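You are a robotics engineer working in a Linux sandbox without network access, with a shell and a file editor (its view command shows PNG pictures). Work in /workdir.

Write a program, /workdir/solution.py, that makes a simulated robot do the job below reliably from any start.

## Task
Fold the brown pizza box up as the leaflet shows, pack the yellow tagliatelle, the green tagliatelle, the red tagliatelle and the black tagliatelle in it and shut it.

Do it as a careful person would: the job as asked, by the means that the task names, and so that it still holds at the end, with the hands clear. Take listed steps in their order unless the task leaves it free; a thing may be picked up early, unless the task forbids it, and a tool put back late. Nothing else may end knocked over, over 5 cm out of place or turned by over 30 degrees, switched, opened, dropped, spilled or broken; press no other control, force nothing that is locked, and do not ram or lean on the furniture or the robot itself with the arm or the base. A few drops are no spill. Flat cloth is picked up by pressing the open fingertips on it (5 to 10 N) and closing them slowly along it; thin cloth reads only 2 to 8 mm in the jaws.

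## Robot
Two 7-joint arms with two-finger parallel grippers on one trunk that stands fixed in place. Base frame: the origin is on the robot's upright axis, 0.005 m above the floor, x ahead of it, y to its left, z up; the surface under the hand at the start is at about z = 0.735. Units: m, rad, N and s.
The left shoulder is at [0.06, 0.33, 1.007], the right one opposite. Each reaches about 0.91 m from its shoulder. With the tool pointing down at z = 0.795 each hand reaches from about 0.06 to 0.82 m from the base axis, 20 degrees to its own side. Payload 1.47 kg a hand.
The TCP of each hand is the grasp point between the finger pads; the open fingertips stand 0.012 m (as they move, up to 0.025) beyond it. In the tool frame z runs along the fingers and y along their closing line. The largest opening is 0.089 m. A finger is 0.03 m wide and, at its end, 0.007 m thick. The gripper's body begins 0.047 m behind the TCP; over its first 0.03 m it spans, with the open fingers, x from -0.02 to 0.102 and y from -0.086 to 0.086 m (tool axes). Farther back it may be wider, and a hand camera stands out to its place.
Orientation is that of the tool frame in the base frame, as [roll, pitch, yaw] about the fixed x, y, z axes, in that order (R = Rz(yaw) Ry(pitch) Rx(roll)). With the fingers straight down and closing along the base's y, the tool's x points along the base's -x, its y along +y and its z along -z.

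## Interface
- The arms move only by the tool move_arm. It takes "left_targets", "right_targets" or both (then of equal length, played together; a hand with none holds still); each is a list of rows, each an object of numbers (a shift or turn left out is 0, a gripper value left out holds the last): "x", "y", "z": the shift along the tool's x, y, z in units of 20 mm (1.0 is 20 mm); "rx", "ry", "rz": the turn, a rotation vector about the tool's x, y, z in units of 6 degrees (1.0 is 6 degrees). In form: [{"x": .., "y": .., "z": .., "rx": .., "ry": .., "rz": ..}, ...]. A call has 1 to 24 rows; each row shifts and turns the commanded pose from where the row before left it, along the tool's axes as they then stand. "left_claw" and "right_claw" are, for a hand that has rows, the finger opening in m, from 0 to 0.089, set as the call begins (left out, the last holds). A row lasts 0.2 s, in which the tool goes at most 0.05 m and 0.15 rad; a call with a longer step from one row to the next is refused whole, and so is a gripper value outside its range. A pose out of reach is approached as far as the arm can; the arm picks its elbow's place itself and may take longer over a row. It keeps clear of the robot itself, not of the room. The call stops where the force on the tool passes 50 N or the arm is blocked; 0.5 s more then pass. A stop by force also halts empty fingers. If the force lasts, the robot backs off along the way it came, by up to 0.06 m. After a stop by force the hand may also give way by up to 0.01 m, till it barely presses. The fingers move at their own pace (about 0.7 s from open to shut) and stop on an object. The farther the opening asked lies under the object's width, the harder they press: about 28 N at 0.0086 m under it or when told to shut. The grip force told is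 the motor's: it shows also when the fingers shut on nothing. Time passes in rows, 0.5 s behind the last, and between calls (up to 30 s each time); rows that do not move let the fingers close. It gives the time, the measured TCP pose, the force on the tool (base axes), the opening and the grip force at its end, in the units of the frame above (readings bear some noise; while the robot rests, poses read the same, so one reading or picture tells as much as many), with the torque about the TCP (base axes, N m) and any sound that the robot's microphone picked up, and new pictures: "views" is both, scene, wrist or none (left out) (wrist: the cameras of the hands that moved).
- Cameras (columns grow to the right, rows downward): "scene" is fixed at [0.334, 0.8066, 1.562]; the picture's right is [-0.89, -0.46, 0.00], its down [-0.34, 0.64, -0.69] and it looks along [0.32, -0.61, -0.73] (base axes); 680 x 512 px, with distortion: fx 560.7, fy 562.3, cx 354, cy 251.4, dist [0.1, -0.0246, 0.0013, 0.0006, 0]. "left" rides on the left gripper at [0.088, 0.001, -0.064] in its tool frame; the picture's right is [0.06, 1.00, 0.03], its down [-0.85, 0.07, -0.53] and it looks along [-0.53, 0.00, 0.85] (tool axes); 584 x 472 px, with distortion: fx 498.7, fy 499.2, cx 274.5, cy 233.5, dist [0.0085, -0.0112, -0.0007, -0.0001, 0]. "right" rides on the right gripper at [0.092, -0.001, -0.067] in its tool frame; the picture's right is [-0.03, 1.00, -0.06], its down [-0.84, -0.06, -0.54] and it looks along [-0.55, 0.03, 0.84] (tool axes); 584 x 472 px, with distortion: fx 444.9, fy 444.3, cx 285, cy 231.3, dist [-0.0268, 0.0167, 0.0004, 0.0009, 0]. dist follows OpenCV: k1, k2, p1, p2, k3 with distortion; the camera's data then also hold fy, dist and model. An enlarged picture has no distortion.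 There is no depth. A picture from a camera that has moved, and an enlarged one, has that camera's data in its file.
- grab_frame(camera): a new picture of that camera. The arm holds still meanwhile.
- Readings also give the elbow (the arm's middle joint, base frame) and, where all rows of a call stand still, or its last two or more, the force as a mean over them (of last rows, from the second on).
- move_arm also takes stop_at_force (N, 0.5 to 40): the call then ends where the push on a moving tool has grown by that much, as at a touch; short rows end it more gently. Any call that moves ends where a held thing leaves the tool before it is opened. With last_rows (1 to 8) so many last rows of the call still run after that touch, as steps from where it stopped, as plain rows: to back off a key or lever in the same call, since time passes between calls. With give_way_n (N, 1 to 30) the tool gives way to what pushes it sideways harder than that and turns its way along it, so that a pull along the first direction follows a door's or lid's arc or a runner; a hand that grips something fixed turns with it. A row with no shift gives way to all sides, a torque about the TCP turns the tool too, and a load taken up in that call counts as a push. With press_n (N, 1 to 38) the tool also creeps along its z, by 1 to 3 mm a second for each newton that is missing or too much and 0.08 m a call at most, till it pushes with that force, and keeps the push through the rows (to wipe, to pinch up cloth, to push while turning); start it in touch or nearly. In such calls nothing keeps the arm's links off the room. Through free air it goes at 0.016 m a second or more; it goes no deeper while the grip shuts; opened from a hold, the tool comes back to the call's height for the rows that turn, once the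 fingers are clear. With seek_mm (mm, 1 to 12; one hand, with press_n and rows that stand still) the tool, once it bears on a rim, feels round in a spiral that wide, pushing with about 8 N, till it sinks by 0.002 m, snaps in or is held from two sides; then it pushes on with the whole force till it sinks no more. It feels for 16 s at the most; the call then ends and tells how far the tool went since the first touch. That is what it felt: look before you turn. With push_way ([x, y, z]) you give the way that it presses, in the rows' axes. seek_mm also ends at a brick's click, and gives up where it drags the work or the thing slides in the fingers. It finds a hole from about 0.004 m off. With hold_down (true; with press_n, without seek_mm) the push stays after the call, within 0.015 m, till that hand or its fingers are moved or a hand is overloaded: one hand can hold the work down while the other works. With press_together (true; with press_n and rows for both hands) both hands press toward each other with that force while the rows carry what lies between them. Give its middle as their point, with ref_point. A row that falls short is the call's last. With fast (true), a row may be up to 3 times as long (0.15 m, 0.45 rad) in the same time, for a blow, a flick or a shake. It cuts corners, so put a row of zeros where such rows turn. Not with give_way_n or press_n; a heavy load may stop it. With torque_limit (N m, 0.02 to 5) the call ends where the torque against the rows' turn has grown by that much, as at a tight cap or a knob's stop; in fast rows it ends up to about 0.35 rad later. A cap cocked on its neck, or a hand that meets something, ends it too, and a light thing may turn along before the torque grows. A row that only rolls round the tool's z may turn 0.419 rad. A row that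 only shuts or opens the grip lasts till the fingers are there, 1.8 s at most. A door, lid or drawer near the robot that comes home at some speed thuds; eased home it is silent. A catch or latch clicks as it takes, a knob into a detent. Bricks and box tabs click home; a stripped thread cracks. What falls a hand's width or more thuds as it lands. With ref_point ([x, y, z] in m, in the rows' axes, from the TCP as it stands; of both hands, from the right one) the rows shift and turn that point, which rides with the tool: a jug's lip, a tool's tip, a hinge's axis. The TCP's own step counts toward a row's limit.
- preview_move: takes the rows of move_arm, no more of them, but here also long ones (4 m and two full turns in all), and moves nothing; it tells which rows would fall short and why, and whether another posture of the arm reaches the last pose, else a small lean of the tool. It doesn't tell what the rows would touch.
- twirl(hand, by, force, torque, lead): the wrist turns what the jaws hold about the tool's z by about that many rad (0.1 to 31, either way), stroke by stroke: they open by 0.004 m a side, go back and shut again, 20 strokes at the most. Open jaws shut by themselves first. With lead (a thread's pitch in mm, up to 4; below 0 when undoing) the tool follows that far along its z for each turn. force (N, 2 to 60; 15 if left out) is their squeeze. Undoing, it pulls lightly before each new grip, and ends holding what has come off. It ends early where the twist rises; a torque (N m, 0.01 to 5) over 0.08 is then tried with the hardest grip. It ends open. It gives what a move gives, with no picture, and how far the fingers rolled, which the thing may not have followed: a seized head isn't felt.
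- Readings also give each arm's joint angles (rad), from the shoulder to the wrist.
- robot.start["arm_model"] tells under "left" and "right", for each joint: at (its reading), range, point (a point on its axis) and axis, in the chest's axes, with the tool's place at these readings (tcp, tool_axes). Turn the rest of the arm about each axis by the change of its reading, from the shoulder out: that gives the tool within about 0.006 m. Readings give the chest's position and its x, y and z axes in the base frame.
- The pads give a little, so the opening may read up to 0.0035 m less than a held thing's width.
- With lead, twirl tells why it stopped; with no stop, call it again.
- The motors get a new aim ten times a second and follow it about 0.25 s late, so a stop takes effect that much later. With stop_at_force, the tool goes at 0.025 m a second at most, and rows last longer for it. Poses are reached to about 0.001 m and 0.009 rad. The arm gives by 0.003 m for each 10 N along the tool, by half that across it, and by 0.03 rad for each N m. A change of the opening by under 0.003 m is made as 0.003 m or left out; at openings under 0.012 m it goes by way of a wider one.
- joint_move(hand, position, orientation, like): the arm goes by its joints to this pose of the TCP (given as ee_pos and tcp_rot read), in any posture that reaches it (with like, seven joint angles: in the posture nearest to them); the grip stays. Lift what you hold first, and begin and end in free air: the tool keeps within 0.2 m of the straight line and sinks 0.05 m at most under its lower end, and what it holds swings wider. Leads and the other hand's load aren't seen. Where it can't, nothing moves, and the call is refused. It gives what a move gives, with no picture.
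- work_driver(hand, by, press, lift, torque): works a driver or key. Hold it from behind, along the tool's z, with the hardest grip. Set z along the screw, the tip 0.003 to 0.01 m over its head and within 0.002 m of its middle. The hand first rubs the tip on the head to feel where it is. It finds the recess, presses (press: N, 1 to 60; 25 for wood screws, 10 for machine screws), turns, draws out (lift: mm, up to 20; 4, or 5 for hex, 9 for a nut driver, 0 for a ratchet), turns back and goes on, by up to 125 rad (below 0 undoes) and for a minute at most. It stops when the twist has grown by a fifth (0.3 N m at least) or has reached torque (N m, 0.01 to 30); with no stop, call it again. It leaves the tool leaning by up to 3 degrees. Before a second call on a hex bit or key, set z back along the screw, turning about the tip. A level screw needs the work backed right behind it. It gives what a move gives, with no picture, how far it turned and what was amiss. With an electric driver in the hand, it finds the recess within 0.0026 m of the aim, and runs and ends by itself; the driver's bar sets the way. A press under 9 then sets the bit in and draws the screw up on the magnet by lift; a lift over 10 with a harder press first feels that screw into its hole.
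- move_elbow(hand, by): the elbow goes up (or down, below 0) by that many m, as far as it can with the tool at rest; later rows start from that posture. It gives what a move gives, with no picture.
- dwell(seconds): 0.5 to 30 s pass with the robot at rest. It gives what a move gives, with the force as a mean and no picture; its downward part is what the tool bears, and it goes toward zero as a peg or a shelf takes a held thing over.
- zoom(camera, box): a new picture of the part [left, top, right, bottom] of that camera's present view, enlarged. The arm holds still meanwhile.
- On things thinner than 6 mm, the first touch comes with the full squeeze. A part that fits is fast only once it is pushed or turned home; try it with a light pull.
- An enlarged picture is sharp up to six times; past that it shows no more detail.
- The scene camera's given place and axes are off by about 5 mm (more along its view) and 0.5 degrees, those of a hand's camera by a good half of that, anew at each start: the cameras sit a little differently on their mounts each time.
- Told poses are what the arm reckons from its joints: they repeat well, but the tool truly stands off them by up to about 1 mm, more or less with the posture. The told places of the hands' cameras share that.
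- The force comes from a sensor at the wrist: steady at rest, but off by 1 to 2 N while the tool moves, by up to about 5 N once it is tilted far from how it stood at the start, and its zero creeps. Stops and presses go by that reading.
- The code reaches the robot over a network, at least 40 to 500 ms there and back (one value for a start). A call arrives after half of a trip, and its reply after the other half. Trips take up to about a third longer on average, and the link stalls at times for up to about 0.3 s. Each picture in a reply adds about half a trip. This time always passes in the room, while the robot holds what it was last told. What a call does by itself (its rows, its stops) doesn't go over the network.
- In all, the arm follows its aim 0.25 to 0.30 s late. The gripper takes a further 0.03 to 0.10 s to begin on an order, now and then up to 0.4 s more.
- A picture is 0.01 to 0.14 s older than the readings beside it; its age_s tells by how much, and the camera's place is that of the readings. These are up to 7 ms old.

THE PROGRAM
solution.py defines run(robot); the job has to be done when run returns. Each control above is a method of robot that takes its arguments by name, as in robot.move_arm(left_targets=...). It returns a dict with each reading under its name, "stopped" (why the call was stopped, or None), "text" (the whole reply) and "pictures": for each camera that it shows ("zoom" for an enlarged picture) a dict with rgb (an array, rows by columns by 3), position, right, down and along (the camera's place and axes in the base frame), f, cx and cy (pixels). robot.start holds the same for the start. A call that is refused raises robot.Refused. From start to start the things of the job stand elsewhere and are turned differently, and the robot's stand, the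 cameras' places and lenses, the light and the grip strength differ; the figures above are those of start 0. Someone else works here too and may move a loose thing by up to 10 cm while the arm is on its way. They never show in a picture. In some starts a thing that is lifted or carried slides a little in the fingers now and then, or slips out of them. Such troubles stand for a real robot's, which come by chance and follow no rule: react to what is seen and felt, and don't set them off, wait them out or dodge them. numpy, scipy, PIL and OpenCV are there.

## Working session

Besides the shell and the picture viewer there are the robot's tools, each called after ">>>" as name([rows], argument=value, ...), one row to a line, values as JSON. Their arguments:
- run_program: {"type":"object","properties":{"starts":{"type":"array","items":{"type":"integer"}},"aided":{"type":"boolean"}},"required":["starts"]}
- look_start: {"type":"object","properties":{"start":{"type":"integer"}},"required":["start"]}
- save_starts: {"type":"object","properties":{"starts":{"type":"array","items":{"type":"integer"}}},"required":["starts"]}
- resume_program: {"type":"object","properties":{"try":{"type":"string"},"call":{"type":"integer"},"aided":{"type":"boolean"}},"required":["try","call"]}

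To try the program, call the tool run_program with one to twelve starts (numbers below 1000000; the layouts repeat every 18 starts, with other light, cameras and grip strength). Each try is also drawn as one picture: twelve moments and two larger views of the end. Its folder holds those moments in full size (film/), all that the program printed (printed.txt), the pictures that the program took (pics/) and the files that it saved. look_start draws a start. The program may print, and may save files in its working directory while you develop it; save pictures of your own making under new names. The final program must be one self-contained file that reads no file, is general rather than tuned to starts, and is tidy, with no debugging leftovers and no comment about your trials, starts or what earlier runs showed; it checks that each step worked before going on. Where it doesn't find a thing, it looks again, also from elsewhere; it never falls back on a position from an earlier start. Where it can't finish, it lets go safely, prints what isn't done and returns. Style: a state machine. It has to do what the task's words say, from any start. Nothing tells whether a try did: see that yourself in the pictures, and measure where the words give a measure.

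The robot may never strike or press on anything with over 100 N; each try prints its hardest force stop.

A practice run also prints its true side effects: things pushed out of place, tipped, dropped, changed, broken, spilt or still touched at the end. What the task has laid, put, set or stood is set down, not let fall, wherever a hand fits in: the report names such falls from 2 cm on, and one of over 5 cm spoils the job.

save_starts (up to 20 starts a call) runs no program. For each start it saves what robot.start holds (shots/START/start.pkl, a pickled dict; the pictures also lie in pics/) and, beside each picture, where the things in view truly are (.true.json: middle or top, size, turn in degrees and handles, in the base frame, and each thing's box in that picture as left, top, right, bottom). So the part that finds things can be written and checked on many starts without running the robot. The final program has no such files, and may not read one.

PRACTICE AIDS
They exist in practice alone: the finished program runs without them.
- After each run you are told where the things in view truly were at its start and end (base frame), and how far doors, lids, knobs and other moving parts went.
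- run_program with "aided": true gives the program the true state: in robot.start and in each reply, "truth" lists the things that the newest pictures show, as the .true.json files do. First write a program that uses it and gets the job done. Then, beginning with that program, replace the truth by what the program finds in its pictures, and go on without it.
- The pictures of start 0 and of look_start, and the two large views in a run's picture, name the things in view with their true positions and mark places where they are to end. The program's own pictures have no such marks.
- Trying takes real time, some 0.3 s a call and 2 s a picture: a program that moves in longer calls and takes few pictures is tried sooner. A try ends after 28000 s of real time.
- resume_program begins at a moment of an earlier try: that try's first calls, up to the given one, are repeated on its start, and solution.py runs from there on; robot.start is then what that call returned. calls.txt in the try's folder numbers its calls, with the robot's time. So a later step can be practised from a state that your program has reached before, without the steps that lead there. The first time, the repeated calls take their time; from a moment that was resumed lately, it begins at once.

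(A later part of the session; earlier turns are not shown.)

```bash
cd /workdir; cat src/d_work.py; cat src/e_job.py
```

```text
# ---------------------------------------------------------------- handling the box

class Bench:
    """The two hands, what they know of the table and the box, and the moves that several steps share."""

    def __init__(self, robot):
        self.link = Link(robot)
        self.left, self.right = Hand(self.link, "left"), Hand(self.link, "right")
        self.holder = self.edge = None
        self.box = Frame((560, 150, TABLE_HEIGHT), 0.0)
        self.survey_views = []

    @property
    def box(self):
        """Where the box was last seen, shifted as far as the fingers that hold it down have given since."""
        drift = (self.holder.tip - self.anchor) * [1, 1, 0] if self.holder else 0
        return Frame(self.sighted.origin + drift, self.sighted.yaw)

    @box.setter
    def box(self, frame):
        self.sighted, self.anchor = frame, self.holder.tip if self.holder else None

    def pose(self, point, axes):
        return self.box.world(point), self.box.axes @ axes

    def level(self, height):
        return self.box.origin[2] + height

    def hover(self, hand, point, axes, height, opening=0.0):
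        hand.go(*self.pose(point, axes), self.level(height), opening)

    def look(self, hand, target, axes, distance, height=150.0):
        """The view of a point from that far away."""
        tip = target - axes @ (distance * CAMERA_AXIS + CAMERA_PLACE - finger_length(WIDE_OPEN) * Z)
        hand.go(tip, axes, self.level(height), WIDE_OPEN)
        return hand.view()

    def look_at_lid(self, more=0.0):
        target = self.box.world((0, 225, 0))
        return self.look(self.left, target, downward(max(self.left.heading(target) + 22, 10)), 330 + more, 130)

    def look_at_front(self, more=0.0):
        return self.look(self.right, *self.pose((0, -130, 0), downward(-90, 30, -Y)), 300 + more, 130)

    def look_into_tray(self, more=0.0):
        target = self.box.world((0, -15, 55))
        home = self.right.homeward(target)
        return self.look(self.right, target, downward(bearing(*home[:2]), 30, home), 270 + more, 130)

    def locate(self, look, marks):
        """Finds the box anew; where it isn't near its last place, looks from farther off and searches."""
        for more in (0, 60, 120):
            view = look(more)
            guess = search_box([view], marks, self.box, 120, 25) if more else self.box
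            box, support = fit_box([view], marks, guess)
            seen(self, 'locate', view, box, marks, support)  #D
            if support >= 12 and view.contrast(box.world(marks[:, 0]), marks[:, 1] @ box.axes.T, 5) > 0.2:
                self.box = box
                return
        raise Failed("the box was lost from sight")

    def clearance(self, footprint):
        """A function that tells how far this footprint, in some frame, stays from the things on the table."""
        grid = self.edge.world(np.moveaxis(np.mgrid[5:450:4, -450:800:4, 5:6], 0, -1)[:, :, 0])
        blocked = ndimage.binary_opening(seen_blocked(self.survey_views, self.edge, grid), np.ones((3, 3)))
        things = grid[blocked & ~ndimage.binary_erosion(blocked)]

        def gap(frame):
            x, y, _ = frame.local(things).T
            return min(np.hypot(np.maximum(abs(x) - half, 0), y - np.clip(y, front, back)).min(initial=500)
                       for half, front, back in footprint)
        return gap

    def plan_shift(self, stations, footprint, poses):
        """The frames on the way to the free station at which the hands best reach these poses."""
        gap = self.clearance(footprint)
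        least = min(8, gap(self.box) - 1)

        def cost(frame):
            reach = max(hand.wrist_distance(frame.world(point), frame.axes @ axes) for hand, point, axes in poses)
            return (max(reach, 560) + 30 * max(0, 16 - gap(frame)) + abs(frame.yaw - self.edge.yaw)
                    + 0.05 * np.linalg.norm(frame.origin - self.box.origin))

        goal = min(stations, key=cost)
        ways = [[Frame(self.box.origin + k * (goal.origin - self.box.origin) + bow * sin(180 * k) * self.edge.axes @ Y,
                       self.box.yaw + k * (goal.yaw - self.box.yaw)) for k in span(0, 1, 1 / 16)]
                for bow in (0, 15, 30, 50, 80)]
        log('station', fm(self.edge.local(self.box.origin)), round(self.box.yaw - self.edge.yaw), '->', fm(self.edge.local(goal.origin)), round(goal.yaw - self.edge.yaw), 'cost', round(cost(goal)), 'gap', round(gap(goal)))  #D
        return max(ways, key=lambda way: min(least, *map(gap, way)))

    def is_at(self, frame, distance, angle):
        return np.linalg.norm((frame.origin - self.box.origin)[:2]) < distance and abs(frame.yaw - self.box.yaw) < angle

    def hold(self, hand, place, axes, force, height=100.0):
        """Holds the card down with the shut fingertips."""
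        self.hover(hand, vec(*place, CARD + tip_droop(axes) + 4), axes, height)
        if hand.press(hand.bearing_down(), force, 12, hold_down=True):
            hand.press(hand.bearing_down(), 0.8 * force, 8, hold_down=True)
        note(self, 'hold', hand)  #D
        if hand.force[2] < 0.4 * force:
            raise Failed(f"the {hand.name} hand does not bear on the card")
        self.holder, self.anchor = hand, hand.tip

    def let_go(self, height=45.0):
        if self.holder:
            self.holder.lift_off(height)
            self.holder = None

    def pry(self, hand, hinge, out, length, axes, half, force):
        """Swings a flat panel up by pressing on its edge, far enough for it to stay off the table."""
        self.hover(hand, hinge + (length + half + 5) * out + (6 + tip_droop(axes)) * Z, axes, 70)
        out, zero = self.box.axes @ out, hand.force
        hand.feel(-18 * Z)
        note(self, 'table', hand)  #D
        hand.press(-out, force, 6)
        note(self, 'loaded', hand)  #D
        ways = [cos(a) * out + sin(a) * Z for a in (*span(0, 24, 3), *span(24, 60, 4))]
        arc = hand.shifted(*(length * (way - out) for way in ways))
        hand.press(-out, force, 0, arc[:4]); note(self, 'pry', hand)  #D
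        hand.press(-out, force, 0, arc[4:8]); note(self, 'pry', hand)  #D
        hand.press(-ways[11], force, 0, arc[8:])
        note(self, 'pried', hand)  #D
        lifted = (hand.force - zero) @ ways[-1] > 3
        hand.travel(hand.shifted(24 * ways[-1], 14 * ways[-1] + 32 * out), step=15)
        note(self, 'off', hand)  #D
        return lifted


# ---------------------------------------------------------------- the job

BLANK_FOOTPRINT = ((140, -150, 150), (78, -201, 348), (18, -238, 0), (123, 150, 297))  # half width, front, back
TRAY_FOOTPRINT = ((85, -90, 348), (20, -112, 0), (123, 150, 297))
OVERHANG = 28.0
PRY_LINE = -60.0


class Job(Bench):
    """The steps. Each checks its result and raises Failed where it isn't there."""

    def survey(self):
        """Finds the blank and the table's edge, and learns how the cameras sit."""
        views = []
        for aside in (0, 130, -130):
            views += [self.look(hand, vec(545, y + aside, TABLE_HEIGHT), downward(yaw, 10, X), 480, 250)
                      for hand, y, yaw in ((self.left, 260, 8), (self.right, -190, 0))]
            guess = search_box(views[-2:], BLANK_MARKS, Frame((560, 150, TABLE_HEIGHT), 0.0), 260, 70)
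            box, support = fit_box(views[-2:], BLANK_MARKS, guess, free_height=True)
            if support >= 25 and find_table_edge(views, box.origin[2]):
                break
        else:
            raise Failed("the flat box was not found")
        self.box = box
        self.blank_views = [self.look(self.left, *self.pose((0, y, 0), downward(yaw, 10, toward)), 400, 270)
                            for y, yaw, toward in ((50, 90, Y), (130, 270, -Y))]
        self.blank_views.append(self.look_at_front(60))
        guess = search_box(self.blank_views, BLANK_MARKS, box, 120, 25)
        if self.is_at(guess, 12, 3):
            self.blank_views += views[-2:]
        self.box, support = fit_box(self.blank_views, BLANK_MARKS, guess, [self.left.camera, self.right.camera], True)
        seen(self, 'survey', self.blank_views[1], self.box, BLANK_MARKS, support)  #D
        keep('survey', views + self.blank_views[:3])  #D
        if any(fit_box([view], BLANK_MARKS, self.box)[1] < 12 for view in self.blank_views[:3]):
            raise Failed("the views of the flat box do not agree")
        self.found = self.box
        self.survey_views = views + self.blank_views[:3]
        self.edge = find_table_edge(self.survey_views, self.box.origin[2])

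    def slide(self):
        """Draws the blank to where both hands reach it, with its near side over the table's edge."""
        left, right = self.left, self.right
        inset = SIDE_HINGE + SIDE_HEIGHT - OVERHANG
        way = self.plan_shift(
            [Frame(self.edge.world((inset, y, 0)), self.edge.yaw) for y in range(0, 420, 5)], BLANK_FOOTPRINT,
            [(left, (160, PRY_LINE, 0), downward(0)), (right, (0, PRY_LINE, 0), downward(0))])
        back = min(((x, y, 0) for y in (215, 170, 120) for x in (0, 25, 50)),
                   key=lambda point: max(0, 40 - self.edge.local(self.box.world(point))[0]))
        front = (0, -170, 0)
        ends = [frame.world(front) - 15 * Z for frame in (self.box, way[-1])]
        home = right.homeward(ends[0])
        yaw = bearing(*home[:2])
        leaning = self.box.axes.T @ downward(yaw, right.least_lean(ends, yaw, home), home)
        runs = np.linalg.norm(way[-1].world([back, front]) - self.box.world([back, front]), axis=1) + 1
        forces = 5 + 12 * runs / runs.max()
        self.hover(left, vec(*back) + 20 * Z, downward(90), 130)
        if not left.feel(-35 * Z):
            raise Failed("the card was not felt")
        for frame in (self.sighted, self.found, *way):
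            frame.origin[2] = left.tip[2] - CARD
        note(self, 'card', left)  #D
        left.press(left.bearing_down(), forces[0], 6, hold_down=True)
        self.hold(right, front[:2], leaning, forces[1], 130)
        grips = {hand: (self.box.local(hand.aim_tip), self.box.axes.T @ hand.aim_axes) for hand in (left, right)}
        self.link.play({hand: hand.path([(frame.world(grip), frame.axes @ axes) for frame in way])
                        for hand, (grip, axes) in grips.items()})
        note(self, 'slid', left, right)  #D
        self.box = way[-1]
        self.let_go(60)
        left.lift_off()
        self.found, _ = fit_box(self.blank_views, BLANK_MARKS, self.found, [left.camera, right.camera])
        self.edge = find_table_edge(self.survey_views, self.box.origin[2])
        self.locate(self.look_at_lid, BLANK_MARKS)
        if not self.is_at(way[-1], 10, 2.5):
            raise Failed("the flat box did not come along")

    def raise_side(self, side):
        """Folds a side wall so far over that it springs back to upright."""
        hand, axes, hinge, out = self.left, downward(0), vec(SIDE_HINGE * side, PRY_LINE, 0), side * X
        if self.holder is not self.right:
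            self.hold(self.right, (0, PRY_LINE), downward(0, 35, -Y), 34, 60)
        self.locate(self.look_at_lid, LID_MARKS)
        force = (19 if side > 0 else 14) + 3 * self.attempt
        if not self.pry(hand, hinge, out, SIDE_HEIGHT, axes, HALF_FINGER, force):
            raise Failed("a side slipped off the finger")

        def at(angle, slack=-4.0):
            under = np.interp(angle, [35, 60, 90, 130], [9, 15, 15, 10])
            radius, under = (SIDE_HEIGHT, under) if angle <= 90 else (SIDE_HEIGHT - under, 0)
            across = radius * cos(angle) + 1.5 * sin(angle) + HALF_FINGER + slack
            height = max(1.5, 1.5 + radius * sin(angle) - 1.5 * cos(angle) - under)
            return self.pose(hinge + across * out + np.interp(angle, [40, 85], [0, 55]) * Y + height * Z, axes)

        hand.travel([at(12, 5)])
        hand.follow([at(a, np.interp(a, [15, 25, 50, 80], [-3, -9, -9, -4])) for a in (*span(12, 50, 5), *span(50, 140, 7.5))])
        note(self, 'folded', hand)  #D
        way = unit(hand.bearing_down() - 0.4 * self.box.axes @ out)
        hand.press(way, 34, 10)
        note(self, 'crushed', hand)  #D
        height = self.box.local(hand.tip)[2]
        hand.travel(hand.shifted(-36 * way), step=20)
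        hand.travel([at(a, 0) for a in span(130, 70, 14)] + [at(70, 8), self.pose((130 * side, 30, 100), axes)])
        note(self, 'side', hand)  #D
        if height < 2 * CARD + 2:
            raise Failed("a side was not under the finger")

    def tuck_ear(self, side, end):
        """Sweeps an ear from wherever it points round to the inside of its wall."""
        hand = self.left
        axes = downward(max(0, hand.heading(self.box.world((0, 130 * end, 0))) - self.box.yaw + 5))

        def at(angle, slack=0.0, height=32.0):
            along, behind = vec(-sin(angle) * side, cos(angle) * end, 0), vec(cos(angle) * side, sin(angle) * end, 0)
            return vec(84 * side, 83 * end, height) + 38 * along + (HALF_FINGER + 1 + slack) * behind

        self.hover(hand, at(-80, 12), axes, 85)
        hand.follow([self.pose(at(a), axes) for a in span(-80, 170, 12)], rest=3)
        pushed = hand.force
        note(self, 'ear', hand)  #D
        hand.travel([self.pose(at(a), axes) for a in span(170, 60, 20)] + [self.pose(at(60, 0, 85), axes)], rest=3)
        note(self, f'rest {(pushed - hand.force) @ self.box.axes @ X * -side:.1f}', hand)  #D

    def back_ears(self):
        self.locate(self.look_at_lid, LID_MARKS)
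        for side in (1, -1):
            self.tuck_ear(side, 1)

    def front_ears(self):
        hand, axes = self.left, downward(0)
        self.let_go()
        self.hold(self.right, (0, -175), downward(0, 35, -Y), 18, 60)
        self.locate(self.look_at_lid, LID_MARKS)
        for side in (-1, 1):
            self.tuck_ear(side, -1)
        for side in (1, -1):
            self.hover(hand, (118 * side, 0, 42), axes, 85)
            hand.follow([self.pose((94 * side, 0, 42), axes)], step=6)
            note(self, 'nudge', hand)  #D
            hand.travel([self.pose((110 * side, 0, 42), axes)], step=2.5)

    def front_axes(self, tilt=0.0):
        """The right tool for the front wall: tilted about the crease, and leaning along it as its reach needs."""
        return turn(Y, -self.slant) @ downward(180, tilt, -Y)

    def at_front(self, y, z, tilt=0.0):
        return self.pose((0, y, z + HALF_FINGER * sin(self.slant)), self.front_axes(tilt))

    def raise_front(self):
        """Stands the front wall up against the ears and creases its top over them."""
        hand = self.right
        if self.holder is not self.left:
            self.let_go()
            self.hover(hand, (0, -220, 100), downward(0, 20, -Y), 70)
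            self.hold(self.left, (0, 50), downward(10, 20, Y), 33)
        self.locate(self.look_at_front, FRONT_MARKS)
        self.slant = hand.least_lean([self.box.world((0, -70, 5))], 0, self.box.axes @ -X)
        if not self.pry(hand, TOP_HINGE * Y, -Y, TOP_HINGE - FRONT_EDGE, self.front_axes(), TIP_THICKNESS,
                        19 + 3 * self.attempt):
            raise Failed("the front wall slipped off the finger")

        def wall(angle, slack=0.0):
            tilt = np.interp(angle, [10, 28, 70, 100], [0, 30, 30, 0])
            under = np.interp(angle, [10, 30, 60], [13, 14, 20])
            radius = np.interp(angle, [30, 60], [103, 107])
            out, up = (radius * vec(cos(angle), sin(angle)) + (BACK_THICKNESS + slack) * vec(cos(tilt), -sin(tilt))
                       - under * vec(sin(tilt), cos(tilt)))
            return self.at_front(FRONT_HINGE - out, max(1.5, up), tilt)

        def top(angle, push=13.0):
            flap = angle + 30
            lever, corner = np.interp(flap, [80, 105], [13, 9]), np.interp(flap, [80, 105], [-1, 1])
            way = min(flap - 12, 95)
            return self.at_front(*(vec(FRONT_HINGE + corner * TIP_THICKNESS, 55) + 6 * vec(sin(angle), cos(angle))
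                                   + lever * vec(sin(flap), cos(flap)) + 1.5 * vec(-cos(flap), sin(flap))
                                   + push * vec(cos(way), -sin(way))))

        tip, axes = wall(6, 16)
        hand.travel([(tip + 35 * Z, axes), (tip, axes)])
        zero = hand.force
        note(self, 'free', hand)  #D
        hand.follow([wall(a) for a in span(2, 10, 4)], step=10); note(self, 'wall', hand)  #D
        hand.follow([wall(a) for a in span(10, 30, 4)], step=10); note(self, 'wall', hand)  #D
        hand.follow([wall(a) for a in span(30, 100, 5)] + [top(8, 0)], step=12)
        note(self, 'wall', hand)  #D
        if np.linalg.norm(hand.force - zero) < 1.0:
            raise Failed("the front wall did not come up")
        hand.follow([top(a) for a in span(8, 85, 7)], step=3)
        note(self, 'top', hand)  #D
        creased = np.linalg.norm(hand.force - zero) > 3
        hand.loaded = True
        hand.travel([top(50, 0), top(0, 0), self.at_front(-110, 80), self.at_front(-160, 80)], step=15)
        note(self, 'released', hand)  #D
        if not creased:
            raise Failed("the wall's top was not creased")

    def roll_front(self):
        """Closes the jaws round the front wall, so that the inner wall comes down with its tabs in the slots."""
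        hand = self.right

        def jaws(angle, back=0.0):
            share = (angle - 60) / 120
            outer = vec(-87, 28 - 8 * share)
            inner = (vec(-84 + 3.5 * share, 60 - 5 * share) + 36 * vec(sin(angle), cos(angle))
                     + 1.5 * vec(-cos(angle), sin(angle)))
            y, z = (outer + inner) / 2
            return [self.at_front(y - back, z, bearing(*inner - outer))], np.linalg.norm(inner - outer)

        hand.travel(*jaws(60, 48))
        for angle in range(60, 166, 15):
            hand.follow(*jaws(angle), step=6 if angle == 60 else 4)
        note(self, 'vee', hand)  #D
        hand.follow([self.at_front(-75, 20), self.at_front(-75, 7)], 32, step=4)
        note(self, 'low', hand)  #D
        for opening, height in ((25, 8), (18, 10), (12, 12), (0, 14)):
            hand.follow([self.at_front(-88 + max(opening, 9) / 2, height)], opening, step=1.5)
        note(self, 'pinch', hand)  #D
        if not 2 * CARD < hand.width < 3 * CARD + 2.5:
            raise Failed("the inner wall did not come down")
        hand.follow([(hand.tip, hand.aim_axes)], step=3)
        self.let_go(70)

    def draw_tray(self):
        """Draws the tray by its front wall to where the left hand reaches round the lid."""
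        left, right = self.left, self.right
        way = self.plan_shift(
            [Frame(self.edge.world((110, y, 0)), self.edge.yaw + yaw) for y in range(0, 420, 10) for yaw in range(0, 31, 5)],
            TRAY_FOOTPRINT, [(left, *self.at_wing(1, 0, 370)), (left, vec(90, 360, 100), downward(180, 70, Y)),
                             (right, (32, 32, 5), downward(0))])
        self.hover(left, (0, 200, 150), downward(40), 120)
        if not self.is_at(way[-1], 15, 4):
            grip, axes = self.box.local(right.aim_tip), self.box.axes.T @ right.aim_axes
            right.follow([(frame.world(grip), frame.axes @ axes) for frame in way])
            self.box = way[-1]
        right.grip(34)
        right.travel(right.shifted(75 * right.aim_axes @ -Z))
        self.locate(self.look_at_lid, LID_MARKS)

    def lock_tabs(self):
        hand = self.right
        for x in (0, 45, -45):
            if self.link.clicks >= 2:
                return
            self.hover(hand, (x, -82, 62), downward(180), 75)
            hand.press(hand.bearing_down(), 37, 16)
            note(self, 'home', hand)  #D
            hand.lift_off(25)
        if self.link.clicks < 2:
            raise Failed("the tabs did not click home")

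    def raise_back(self):
        """Tips the tray to get a finger under the lid, and creases the back wall by it."""
        left, right = self.left, self.right
        self.locate(self.look_at_lid, LID_MARKS)
        self.hover(right, (0, -83.5, 30), downward(180), 80, 32)
        if not 2 * CARD < right.grip(0) < 3 * CARD + 3:
            raise Failed("the front wall is not in the jaws")
        grip, axes = self.box.local(right.aim_tip) + 88 * Y, self.box.axes.T @ right.aim_axes

        def tipped(angle):
            return self.pose(turn(X, angle) @ grip - 88 * Y, turn(X, angle) @ axes)

        def under(angle, back=0.0):
            lean = np.interp(angle, [10, 90], [50, 15])
            tool = downward(180, lean, Y)
            return (BACK_HINGE + 260 * lid_axes(angle)[0] + BACK_THICKNESS * vec(0, cos(lean), -sin(lean))
                    + 25 * tool[:, 2] + back * Y), tool

        self.hover(left, *under(8, 35), 100)
        right.follow([tipped(a) for a in span(0, 9, 2)])
        left.travel([self.pose(*under(8))])
        note(self, 'under', left)  #D
        right.follow([tipped(a) for a in span(9, 0, 2)])
        left.follow([self.pose(*under(a)) for a in span(8, 100, 5)], rest=3)
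        note(self, 'back', left, right)  #D
        left.travel([self.pose(*under(a)) for a in span(100, 35, 6)] + [self.pose(*under(33, 60))], rest=3)
        note(self, 'rest', left, right)  #D
        right.grip(32)
        right.travel(right.shifted(70 * Z))

    @staticmethod
    def at_wing(side, angle, depth=265.0, radius=44.0):
        up, inward = lid_axes(LID_REST + 3)
        out = side * X * cos(angle) + inward * sin(angle)
        return BACK_HINGE + (depth - BACK_HINGE[1]) * up + WING_HINGE * side * X + radius * out, pointing(-up, out)

    def hold_tray(self):
        if self.holder is not self.right:
            self.locate(self.look_into_tray, RIM_MARKS)
            self.hold(self.right, (0, 20), downward(180, 28, -Y), 28)

    def crease_wing(self, side):
        """Takes a wing of the raised lid in the jaws and turns it inward."""
        hand = self.left
        self.hold_tray()

        def at(*place):
            return self.pose(*self.at_wing(side, *place))

        hand.roll_for(*at(0, 370))
        hand.travel([at(0, 370)], WIDE_OPEN)
        hand.travel([at(0, 277)], step=25)
        if not CARD / 2 < hand.grip(0) < 2 * CARD:
            raise Failed("a wing is not in the jaws")
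        hand.follow([at(a) for a in span(0, 135, 7.5)])
        note(self, 'wing', hand, self.right)  #D
        hand.follow([at(a) for a in span(135, 70, 7.5)])
        hand.grip(24)
        hand.travel([at(70, 385, 55)], step=25)
        note(self, 'out', hand)  #D

    def set_wing(self, side):
        """Squeezes a creased wing flat onto the lid, so that it springs back to square."""
        hand = self.left
        self.hold_tray()

        def jaws(angle, inner, outer, tilt=24.0, back=0.0):
            up, inward = lid_axes(angle)
            along, out = -up * cos(tilt) - side * X * sin(tilt), side * X * cos(tilt) - up * sin(tilt)
            inner, outer = (out * across + inward * off for across, off in (inner, outer))
            camera_side = np.cross(unit(inner - outer), along)
            return self.pose(BACK_HINGE + (181 + back) * up + WING_HINGE * side * X + (inner + outer) / 2
                             + HALF_FINGER * side * camera_side, pointing(along, camera_side))

        def scoop(angle, back=0.0):
            return jaws(angle, (15, 26), (-7, -3), 0, back)

        hand.roll_for(*scoop(20, 110))
        hand.travel([scoop(20, 110)], 36)
        hand.travel([scoop(20)], step=25)
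        hand.follow([scoop(a) for a in span(20, 78, 6)])
        hand.follow([jaws(78, (-3, 30), (-12, -2), 12), jaws(78, (-22, 30), (-22, -2))], 32, step=4)
        hand.follow([jaws(78, (-26, 12), (-26, -2))], 14, step=4)
        hand.follow([jaws(78, (-32, 12), (-32, -2))], step=4)
        hand.follow([jaws(78, (-32, 5), (-32, -2))], 0, rest=2)
        note(self, 'crush', hand, self.right)  #D
        width = hand.width
        hand.follow([jaws(78, (-16, 34), (-16, -2))], 36, rest=1)
        hand.travel([scoop(78), *(scoop(a) for a in span(78, 20, 6)), scoop(20, 110)])
        note(self, 'out', hand)  #D
        if not 1.5 * CARD < width < 4 * CARD:
            raise Failed("a wing was not folded flat")

    def crease_flap(self):
        hand = self.left
        self.hold_tray()

        def at(lid, angle, radius=20.0):
            along = lid_axes(lid + angle)[0]
            return self.pose(BACK_HINGE + (WALL_HEIGHT + LID_LENGTH) * lid_axes(lid)[0] + radius * along,
                             pointing(-along, X))

        hand.travel([at(LID_REST, 0, 80)], WIDE_OPEN)
        hand.travel([at(LID_REST, 0, 32)], step=25)
        if not CARD / 2 < hand.grip(0) < 2 * CARD:
            raise Failed("the lid's flap is not in the jaws")
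        hand.follow([at(a, 0) for a in span(LID_REST, 22, 5)] + [at(22, a) for a in span(0, 110, 7.5)])
        note(self, 'flap', hand, self.right)  #D
        hand.follow([at(22 + 12 * k, 110 - 55 * k) for k in span(0, 1, 1 / 8)])
        hand.grip(24)
        hand.travel([at(34, 55, 90), self.pose((0, 370, 220), downward(180, 10, Y))])
        self.let_go(70)
        note(self, 'out', hand)  #D


def lid_axes(angle):
    """The ways along a panel raised by this angle behind the tray, and out of its inner face."""
    return vec(0, cos(angle), sin(angle)), vec(0, -sin(angle), cos(angle))


LID_REST = 35.0
TABLE_HEIGHT = 735.0
```

```bash
cd /workdir; cat src/c_eyes.py; cat dev/hooks.py dev/r.py dev/mk.py dev/r_close.py dev/ed.py
```

```text
# ---------------------------------------------------------------- the box's pattern

CARD = 3.0
SIDE_HINGE, SIDE_HEIGHT = 81.5, 53.5
FRONT_HINGE, TOP_HINGE, FRONT_EDGE = -86.5, -140.0, -199.0
BACK_HINGE, WALL_HEIGHT, LID_LENGTH = vec(0, 86.5, 1.5), 53.0, 164.0
WING_HINGE = 77.0


def edge_marks(height, *lines):
    """Points with outward normals along lines that run counterclockwise, and their mirror images."""
    marks = []
    for line in lines:
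        for start, end in zip(np.array(line[:-1], float), np.array(line[1:], float)):
            length, way = np.linalg.norm(end - start), unit(end - start)
            for run in np.linspace(5, length - 5, int(length / 6)):
                marks.append([[*(start + run * way), height], [way[1], -way[0], 0]])
    return np.concatenate([marks, np.array(marks) * [-1, 1, 1]])


FRONT_MARKS = edge_marks(CARD, [(0, -199), (28, -199)], [(29, -201.6), (61, -201.6)], [(76, -199), (79, -147)])
SIDE_MARKS = edge_marks(CARD, [(88, -143.3), (123, -143.3), (133, -123), (133, -86)], [(135, -84), (135, 84)],
                        [(133, 86), (133, 123), (123, 143), (100, 143)])
LID_MARKS = edge_marks(CARD, [(104, 163), (113, 177), (122.3, 195), (122.3, 279), (78, 296.3)],
                       [(72.4, 303.3), (60.8, 347.8), (0, 347.8)])
BLANK_MARKS = np.concatenate([FRONT_MARKS, SIDE_MARKS, LID_MARKS])
RIM_MARKS = edge_marks(56.0, [(0, -88), (80, -88)], [(83, -80), (83, 80)])


# ---------------------------------------------------------------- seeing

class Camera:
    """What is learnt about a hand's camera: how it sits off its told place, and how it sees the table."""

    SPREAD = vec(3, 3, 3, 0.3, 0.3, 0.3, 0.005)  # shift, turn, focal length

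    def __init__(self):
        self.correction = np.zeros(len(self.SPREAD))
        self.table_tint = None


class View:
    """A picture, with its colours taken relative to the table's."""

    def __init__(self, picture, camera):
        self.picture, self.camera = picture, camera
        self.told_axes = np.column_stack([picture[key] for key in ("right", "down", "along")])
        self.told_place = np.array(picture["position"]) * 1000
        rgb = picture["rgb"].astype(np.float32)
        self.sharp = cv2.GaussianBlur(rgb[..., 0], (0, 0), 0.7)
        level = np.log(cv2.GaussianBlur(rgb, (0, 0), 1.2) + 6)
        tint, light = level[..., ::2] - level[..., 1:2], level[..., 1]
        lit = light > np.percentile(light, 85) - 0.7
        if camera.table_tint is None:
            greenest = lit & (tint[..., 0] < np.percentile(tint[lit, 0], 10) + 0.08)
            camera.table_tint = np.median(tint[greenest], axis=0)
        self.red, self.blue = np.moveaxis(tint - camera.table_tint, -1, 0)
        plain = (abs(self.red) < 0.11) & (abs(self.blue) < 0.16)
        self.light = light - np.median(light[plain & lit] if (plain & lit).sum() > 2000 else light[lit])
        self.table = plain & (self.light > -0.6)
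        self.card = (self.red > 0.17) & (self.red < 0.7) & (abs(self.blue + 0.14) < 0.2) & (self.light > -0.45)
        dark, _ = ndimage.label(ndimage.binary_opening(self.light < -0.45, iterations=3))
        self.shown = ~ndimage.binary_dilation((dark > 0) & np.isin(dark, dark[-2]), iterations=4)

    @property
    def place(self):
        return self.told_place + self.told_axes @ self.camera.correction[:3]

    def project(self, points):
        axes = self.told_axes @ Rotation.from_rotvec(np.radians(self.camera.correction[3:6])).as_matrix()
        seen = (points - self.place) @ axes
        x, y = (np.clip(seen[..., k] / np.maximum(seen[..., 2], 1), -1.2, 1.2) for k in (0, 1))
        k1, k2, p1, p2, k3 = self.picture["dist"]
        r2 = x * x + y * y
        radial = 1 + self.camera.correction[6] + r2 * (k1 + r2 * (k2 + r2 * k3))
        column = self.picture["f"] * (x * radial + 2 * p1 * x * y + p2 * (r2 + 2 * x * x)) + self.picture["cx"]
        row = self.picture["fy"] * (y * radial + 2 * p2 * x * y + p1 * (r2 + 2 * y * y)) + self.picture["cy"]
        return np.stack([column, row], -1)

    @staticmethod
    def sample(image, pixels):
        return ndimage.map_coordinates(image.astype(np.float32), [pixels[..., 1], pixels[..., 0]], order=1)

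    def at(self, image, points):
        return self.sample(image, self.project(points))

    def contrast(self, points, normals, gap):
        """How well card lies inside these marks and table outside them; along the last axis but one."""
        image = self.card.astype(np.float32) - self.table
        return (self.at(image, points - gap * normals) - self.at(image, points + gap * normals)).mean(-1) / 2

    def edges(self, points, normals, reach):
        """Seeks the card's edge across each mark: which are found, at which pixels, and their normals."""
        pixels = self.project(points)
        along = self.project(points + np.cross(Z, normals)) - pixels
        along /= np.linalg.norm(along, axis=1, keepdims=True) + 1e-9
        across = along[:, ::-1] * [1, -1]
        across *= np.sign(((self.project(points + normals) - pixels) * across).sum(1, keepdims=True))
        steps = np.arange(-reach, reach + 0.1, 0.25)
        line = pixels[:, None] + steps[:, None] * across[:, None]
        profile = sum(self.sample(self.sharp, line + k * along[:, None]) for k in range(-2, 3))
        fall = -ndimage.gaussian_filter1d(profile, 2.0, order=1, mode="nearest")
        gap = (3.0 + 2.0 * self.picture["f"] / np.linalg.norm(points - self.place, axis=1))[:, None, None]
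        fall *= self.sample(self.card, line - 3 * across[:, None]) > 0.5
        fall *= self.sample(self.card, line + gap * across[:, None]) < 0.5
        found = fall.max(1) > 6
        return found, (pixels + steps[fall.argmax(1), None] * across)[found], across[found]


def search_box(views, marks, guess, shift, twist):
    """The best place for the marks within a shift and a twist of the guess."""
    while shift > 8:
        step = shift / 12
        shifts = np.mgrid[-12:13, -12:13, 0:1].reshape(3, -1).T * step
        yaws = guess.yaw + np.linspace(-twist, twist, 2 * int(np.ceil(twist / step * 3)) + 1)
        scores = []
        for yaw in yaws:
            frame = Frame(guess.origin, yaw)
            points, normals = frame.world(marks[::3, 0]) + shifts[:, None], marks[::3, 1] @ frame.axes.T
            scores.append(sum(view.contrast(points, normals, max(step, 4)) for view in views))
        row, column = np.unravel_index(np.argmax(scores), np.shape(scores))
        guess, shift, twist = Frame(guess.origin + shifts[column], yaws[row]), shift / 5, min(twist, step / 2)
    return guess


def fit_box(views, marks, guess, cameras=(), free_height=False):
    """Fits the marks to the edges in the views, and with them the cameras' corrections if any are named.

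    Gives the frame and how many marks bear it out in its weakest direction.
    """
    spread = np.tile(Camera.SPREAD, len(cameras))

    def frame_of(values):
        for camera, correction in zip(cameras, values[4:].reshape(-1, len(Camera.SPREAD))):
            camera.correction = correction
        return Frame([*values[:2], values[2] if free_height else guess.origin[2]], values[3])

    def misses(values):
        points = frame_of(values).world(marks[:, 0])
        return np.concatenate([((view.project(points[found]) - pixels) * across).sum(1)
                               for view, (found, pixels, across) in zip(views, edges)])

    def costs(values):
        miss, scale = misses(values), reach / 5
        damped = np.sign(miss) * scale * np.sqrt(np.log1p((miss / scale) ** 2))
        return np.concatenate([damped, 0.01 * (values[:4] - first[:4]), 1.5 * values[4:] / spread])

    first = values = np.concatenate([guess.origin, [guess.yaw], *(camera.correction for camera in cameras)])
    for reach in (16, 8, 4):
        frame = frame_of(values)
        edges = [view.edges(frame.world(marks[:, 0]), marks[:, 1] @ frame.axes.T, reach) for view in views]
        values = least_squares(costs, values, x_scale="jac", max_nfev=30).x
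    normals = np.concatenate([marks[found, 1, :2] for found, _, _ in edges])[abs(misses(values)) < 2]
    return frame_of(values), np.linalg.eigvalsh(normals.T @ normals)[0]


def find_table_edge(views, height):
    """A frame on the table's near edge, with its x pointing into the table."""
    xs, ys = np.arange(200.0, 700), np.arange(-400.0, 700, 10)
    grid = np.stack([*np.meshgrid(xs, ys), np.full((len(ys), len(xs)), height)], -1)
    points = []
    for view in views:
        for y, table, beyond in zip(ys, view.at(view.table, grid) > 0.5, view.at(view.light < -0.45, grid) > 0.5):
            first = ndimage.binary_opening(table, np.ones(12)).argmax()
            if first > 25 and beyond[first - 25:first - 4].all():
                points.append((xs[first], y))
    x, y = np.reshape(points, (-1, 2)).T
    lines = [abs(x - x0 - slope * (y - y0)) < 4 for x0, y0 in points for slope in np.arange(-0.4, 0.4, 0.01)]
    on_line = max(lines, key=np.sum, default=np.zeros(0))
    if on_line.sum() < 15:
        return None
    slope, offset = np.polyfit(y[on_line], x[on_line], 1)
    return Frame((offset, 0, height), -bearing(1, slope))


def seen_blocked(views, edge, points):
    """Which points some view shows, and none shows against table, card or floor."""
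    shown = free = np.zeros(points.shape[:-1], bool)
    for view in views:
        behind = view.place + (points - view.place) * (view.place[2] - edge.origin[2]) / (view.place[2] - points[..., 2:])
        floor = (edge.local(behind)[..., 0] < 5) & (view.at(view.shown & (view.light < -0.2), points) > 0.5)
        free = free | floor | (view.at(view.table | view.card, points) > 0.5)
        shown = shown | (view.at(view.shown, points) > 0.5)
    return shown & ~free


NEST_COLOURS = {
    "yellow": lambda view: (view.blue < -0.32) & (view.red > 0.17) & (view.red < 0.7),
    "green": lambda view: (view.blue < -0.24) & (view.red < 0.17),
    "red": lambda view: (view.red > 0.55) & (view.blue > -0.4),
    "black": lambda view: (view.light < -0.5) & (view.blue > -0.1) & (view.red > 0.08) & (view.red < 0.5),
}
NEST_HEIGHT = 26.0


def find_nests(view, colour, height):
    """The round patches of a colour and of a nest's size, best first, as (middle, width, likeness)."""
    xs, ys = np.arange(250.0, 1000, 1.5), np.arange(-650.0, 650, 1.5)
    grid = np.stack([*np.meshgrid(xs, ys), np.full((len(ys), len(xs)), height + NEST_HEIGHT / 2)], -1)
    mask = (view.at(NEST_COLOURS[colour](view), grid) > 0.5).astype(np.uint8)
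    for operation, size in ((cv2.MORPH_CLOSE, 5), (cv2.MORPH_OPEN, 5)):
        mask = cv2.morphologyEx(mask, operation, cv2.getStructuringElement(cv2.MORPH_ELLIPSE, (size, size)))
        mask = ndimage.binary_fill_holes(mask).astype(np.uint8)
    labels, _ = ndimage.label(mask)
    nests = []
    for label in np.flatnonzero(abs(np.bincount(labels.ravel()) - 1100) < 600):
        patch = grid[labels == label]
        middle = patch.mean(0)
        sight = (middle - view.place) / (view.place[2] - middle[2]) * [1, 1, 0]
        offsets = (patch - middle) @ np.column_stack([unit(sight), np.cross(Z, unit(sight))])
        width = 4 * offsets[:, 1].std()
        length = width + 0.5 * NEST_HEIGHT * np.linalg.norm(sight)
        inside = (np.linalg.norm(offsets / [length, width], axis=1) < 0.5).sum()
        likeness = inside / (len(patch) + np.pi / 4 * length * width / 1.5 ** 2 - inside)
        if 40 < width < 63 and likeness > 0.82:
            nests.append((middle, width, likeness))
    return sorted(nests, key=lambda nest: -nest[2])



# ================= dev hooks
import pickle
from PIL import Image
LOG=open('log.txt','w')
SH={'left side':'Ls','right side':'Rs','left front ear':'LFe','right front ear':'RFe','left back ear':'LBe','right back ear':'RBe','front wall':'F','wall top':'T','inner wall':'I','back wall':'B','lid':'Lid','left lid wing':'Lw','right lid wing':'Rw','lid flap':'Fl'}
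def log(*a):
    LOG.write(' '.join(str(x) for x in a)+'\n');LOG.flush()
def fm(v,n=0): return '('+' '.join(f'{x:.{n}f}' for x in v)+')'
LAST={};JOB=[None]
def tr(r,diff=False):
    o=''
    for t in r.get('truth',[]):
        if t['name']=='brown pizza box' and not(diff and np.abs(np.array([*t['centre'],t['yaw']/500,t['tilt']/1000])-LAST.get('b',0)).max()<0.0015):
            if diff: LAST['b']=np.array([*t['centre'],t['yaw']/500,t['tilt']/1000])
            o+=(err(JOB[0])+' ' if diff else f"box{fm(np.array(t['centre'])*1000)}{t['yaw']:.0f} ")+(f"tilt{t['tilt']} " if t['tilt'] else '')
    for t in sorted(r.get('truth',[]),key=lambda t:t['name']):
        if 'now' in t and abs(t['now']-(LAST.get(t['name'],0) if diff else 0))>1.4:
            if diff: LAST[t['name']]=t['now']
            o+=f"{SH.get(t['name'][16:],t['name'][16:])}={t['now']:.0f} "
    return o
def extra(r):
    e=[l for l in r['text'].split('\n') if not l.startswith(('t:','left_','right_','chest','left joints allow','right joints allow','stops so far'))]
    return ' '.join(x.replace('the force on the tool changed by as much as was asked','F|').split('|')[0][:170] for x in e)
CALLS=open('all.txt','w');NC=[0]
class Spy:
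    def __init__(s,robot): s._r=robot;s.start=robot.start;s.Refused=robot.Refused;s.last=robot.start
    def __getattr__(s,n):
        def f(**k):
            r=getattr(s._r,n)(**k);NC[0]+=1;s.last=r
            o=f"{NC[0]} {n} t{r.get('t')} "
            for h in('left','right'):
                if h+'_targets' in k and n=='move_arm':
                    o+=f"{h[0]}[{len(k[h+'_targets'])}] {fm(np.array(r[h+'_ee_pos'])*1000)} F{fm(r[h+'_force'],1)} w{r[h+'_gripper_width']*1000:.0f} q{fm(r[h+'_joint angles'],1)} "
                elif h+'_force' in r and np.linalg.norm(r[h+'_force'])>2: o+=f"{h[0]}F{fm(r[h+'_force'],1)} "
            CALLS.write(o+tr(r)+extra(r)+'\n');CALLS.flush()
            e=extra(r)
            if n=='move_arm' and e and not e.endswith('F') : log('   !',NC[0],e)
            return r
        return f
def note(job,tag,*hands):
    o=f"{NC[0]} t{job.link.reading['t']:.0f} {tag} "
    for h in hands: o+=f"{h.name[0]}{fm(job.box.local(h.tip),1)} F{fm(job.box.axes.T@h.force,1)} "+(f"w{h.width:.1f} " if h.width>0.5 else '')
    for h in (job.left,job.right):
        if h not in hands and np.linalg.norm(h.force-LAST.get(h.name,0))>4:
            LAST[h.name]=h.force;o+=f"{h.name[0]}F{fm(job.box.axes.T@h.force)} "
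    log(o+tr(job.link.robot.last,True))
def _proj(pic,P):
    P=P-np.array(pic['position'])*1000;return np.array([P@pic['right'],P@pic['down']])/(P@pic['along'])*pic['f']+[pic['cx'],pic['cy']]
def shot(job,name,at=(0,0,30),half=190):
    rb=job.link.robot
    if not hasattr(job,'_sc'): job._sc=rb.start.get('pictures',{}).get('scene') or rb.grab_frame(camera='scene')['pictures']['scene']
    P=job.box.world(at);u=_proj(job._sc,P);w=half/np.linalg.norm(P-np.array(job._sc['position'])*1000)*job._sc['f']
    r=rb.zoom(camera='scene',box=[int(max(0,u[0]-w)),int(max(0,u[1]-w*.75)),int(min(679,u[0]+w)),int(min(511,u[1]+w*.75))])
    Image.fromarray(r['pictures']['zoom']['rgb']).save(f's{NC[0]:03d}_{name}.png')
def true_box(r,z=None):
    T={t['name']:t for t in r['truth']};b=T['brown pizza box']
    return Frame([b['centre'][0]*1000,b['centre'][1]*1000,b['foot_top_z'][0]*1000 if z is None else z],b['yaw'])
import time
def err(job,box=None):
    box=box or job.box
    for r in (job.link.robot.last,job.link.reading):
        if any(t['name']=='brown pizza box' for t in r.get('truth',[])):
            t=true_box(r);return f"err{fm(box.local(t.origin)[:2],1)}{t.yaw-box.yaw:.1f}"
    return ''
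def seen(job,tag,view,box,marks,support):
    log(NC[0],tag,err(job,box),'moved',fm(job.box.local(box.origin)[:2]),f'{box.yaw-job.box.yaw:.1f} sup{support:.0f} c{view.contrast(box.world(marks[:, 0]), marks[:, 1] @ box.axes.T, 5):.2f}')
    pickle.dump((view.picture,view.camera.correction,view.camera.table_tint,box.origin,box.yaw,marks),open(f'v{NC[0]:03d}.pkl','wb'))
def keep(name,views):
    pickle.dump([(v.picture,v.camera.correction,v.camera.table_tint) for v in views],open(f'{name}{NC[0]:03d}.pkl','wb'))
def freeze(job):
    cams={id(job.left.camera):'left',id(job.right.camera):'right'}
    def enc(v):
        if isinstance(v,Frame): return ('F',v.origin,v.yaw)
        if isinstance(v,View): return ('V',{**v.picture,'rgb':cv2.imencode('.jpg',v.picture['rgb'],[1,93])[1].tobytes()},cams[id(v.camera)])
        if isinstance(v,Hand): return ('H',v.name)
        if isinstance(v,list): return ('L',[enc(x) for x in v])
        return ('P',v)
    d={k:enc(v) for k,v in vars(job).items() if k not in('link','left','right')}
    h={x.name:({k:v for k,v in vars(x).items() if k not in('link','camera')},vars(x.camera)) for x in(job.left,job.right)}
    return pickle.dumps((d,h,job.link.clicks))
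def thaw(job,data):
    d,h,job.link.clicks=pickle.loads(data)
    for x in(job.left,job.right): vars(x).update(h[x.name][0]);vars(x.camera).update(h[x.name][1])
    def dec(v):
        if v[0]=='F': return Frame(*v[1:])
        if v[0]=='V': return View({**v[1],'rgb':cv2.imdecode(np.frombuffer(v[1]['rgb'],np.uint8),1)},getattr(job,v[2]).camera)
        if v[0]=='H': return getattr(job,v[1])
        if v[0]=='L': return [dec(x) for x in v[1]]
        return v[1]
    vars(job).update({k:dec(v) for k,v in d.items()})
def run(robot):
    import traceback,base64
    s=JOB[0]=Job(Spy(robot));s.attempt=0;t0=time.time();first=0
    if RESUME: first,NC[0]=RESUME[:2];thaw(s,base64.b64decode(RESUME[2]))
    steps=[('survey',),('slide',),('raise_side',1),('raise_side',-1),('back_ears',),('front_ears',),('raise_front',),('roll_front',),('draw_tray',),('lock_tabs',),('raise_back',),('crease_wing',-1),('crease_wing',1),('set_wing',1),('set_wing',-1),('crease_flap',)]
    try:
        for i,(n,*a) in list(enumerate(steps+[('end',)]))[first:]:
            log('==',i,NC[0],n,*a,f'real{time.time()-t0:.0f}');open(f'state_{i}_{NC[0]}.pkl','wb').write(freeze(s))
            if n=='end' or i==UNTIL: break
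            for s.attempt in range(3):
                try: getattr(s,n)(*a);break
                except Failed as e:
                    log('FAILED',e)
                    if n not in('survey','slide','raise_side') or s.attempt==2: raise
    except Failed as e: pass
    except Exception: log(traceback.format_exc())
    shot(s,'end',(0,60,40),260)
"""mk.py [until] [run step]"""
import sys,glob,base64,py_compile,os
os.chdir('/workdir');a=sys.argv[1:];res=None
if len(a)>1:
    f=glob.glob(f'runs/{a[1]}/state_{a[2]}_*.pkl');f=sorted(f,key=lambda x:int(x[:-4].split('_')[-1]))[int(a[3]) if len(a)>3 else 0];call=int(f[:-4].split('_')[-1])
    res=(int(a[2]),call,base64.b64encode(open(f,'rb').read()).decode());print('resume',a[1],'call',call)
t=''.join(open(f).read() for f in ['src/a_head.py','src/c_eyes.py','src/b_arms.py','dev/hooks.py',*sorted(glob.glob('src/[d-z]_*.py')),'dev/r.py'])
open('solution.py','w').write(t+f"\nUNTIL={a[0] if a else 99}\nRESUME={res!r}\n");py_compile.compile('solution.py',doraise=True);os.system('date')
def lid_axes(b): return vec(0,cos(b),sin(b)),vec(0,-sin(b),cos(b))
def tool(z,x): return np.column_stack([x,np.cross(z,x),z])
HB=vec(0,86.5,1.5);HL=HB+53*Z
def run(robot):
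    s=Job(Spy(robot));L,R=s.left,s.right
    s.box.origin[2]=741.3
    def under(b):
        lean=np.interp(b,[20,90],[50,45]);T=downward(180,lean,Y);u,n=lid_axes(b)
        return s.pose(HB+203*u-11*n,T)
    def over(b,r,more=0):
        T=downward(180,np.interp(b,[90,100,160],[45,50,20]),Y);u,n=lid_axes(b)
        return s.pose(HL+r*u-(1.5-more+6.3*abs(T[:,1]@n))*n,T)
    def flap(b,t,more=0):
        T=downward(0,45,-Y);u,n=lid_axes(b+t)
        return s.pose(HL+165.5*lid_axes(b)[0]+23*u-(1.5-more)*n-6.3*T[:,1],T)
    try:
        L.travel([s.pose((0,370,190),downward(180)),s.pose((0,370,100),downward(180,50,Y)),under(18)],0);note(s,'under',L)
        s.hold(R,(0,-84),downward(0,35,-Y),0,100) if 0 else None
        s.hover(R,(0,-95,40),downward(0,40,-Y),100)
        L.follow([under(b) for b in span(18,88,6)]);note(s,'upright',L,R)
        L.follow([over(100,150),over(105,90),over(110,40)],step=12);note(s,'down',L,R)
        L.follow([over(b,36,2) for b in span(110,145,5)]);note(s,'145',L,R)
        R.travel([s.pose((0,-170,60),downward(0,45,-Y)),s.pose((0,-170,140),downward(0,45,-Y))]);note(s,'away',L,R)
        L.follow([over(b,36,4) for b in span(145,158,4)],rest=1);note(s,'158',L,R)
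        err=over(158,36)[0]-L.tip;log(err)
        L.follow([(L.aim_tip+err[2]*Z,L.aim_axes)],rest=1);note(s,'158',L,R)
        s.locate()
        R.travel([flap(158,54,25)])
        R.follow([flap(158,t) for t in span(50,80,7)],step=8);note(s,'flap',L,R)
        def both(pairs):
            l,r=[],[]
            for a,b in pairs:
                l+=L.rows([a]);r+=R.rows([b])
                l+=[{}]*(len(r)-len(l));r+=[{}]*(len(l)-len(r))
            s.link.move(left_targets=l,right_targets=r)
        both([(over(158,36,2+6*k),flap(158,80+28*k,3*k)) for k in span(0,1,.2)]);note(s,'flap',L,R)
        both([(over(158+6*k,36,8),flap(158+6*k,108-2*k,3)) for k in span(0,1,.2)]);note(s,'flap',L,R)
        both([(over(164+4*k,36,8),flap(164+4*k,106-3*k,3)) for k in span(0,1,.2)]);note(s,'flap',L,R)
        R.travel([s.pose((0,-105,70),downward(0,45,-Y)),s.pose((0,-100,125),downward(0,20,-Y)),s.pose((0,-55,120),downward(0,20,-Y))]);note(s,'off',L,R)
        R.follow([s.pose((0,-58,62),downward(0,20,-Y))],step=5);note(s,'down',L,R)
        s.let_go(L)
        R.press(-Z,20,rest=8);note(s,'pressed',R)
        s.let_go(R)
        R.travel([s.pose((0,-150,200),downward(0))]);L.travel([s.pose((-100,300,200),downward(180))]);note(s,'end')
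        s.link.robot.dwell(seconds=10);note(s,'end')
    except Failed as e: log(e)
    shot(s,'end',(0,0,60),190)
class Ed:
    def __init__(s,n): s.p=f'/workdir/src/{n}.py' if '/' not in n else n;s.t=open(s.p).read()
    def r(s,a,b,n=1):
        assert s.t.count(a)>=1 and (n==0 or s.t.count(a)==n),(s.t.count(a),a)
        s.t=s.t.replace(a,b);open(s.p,'w').write(s.t);return s
    def between(s,a,b,new):
        i=s.t.index(a);j=s.t.index(b,i+1) if b else len(s.t)
        s.t=s.t[:i]+new+s.t[j:];open(s.p,'w').write(s.t);return s
```

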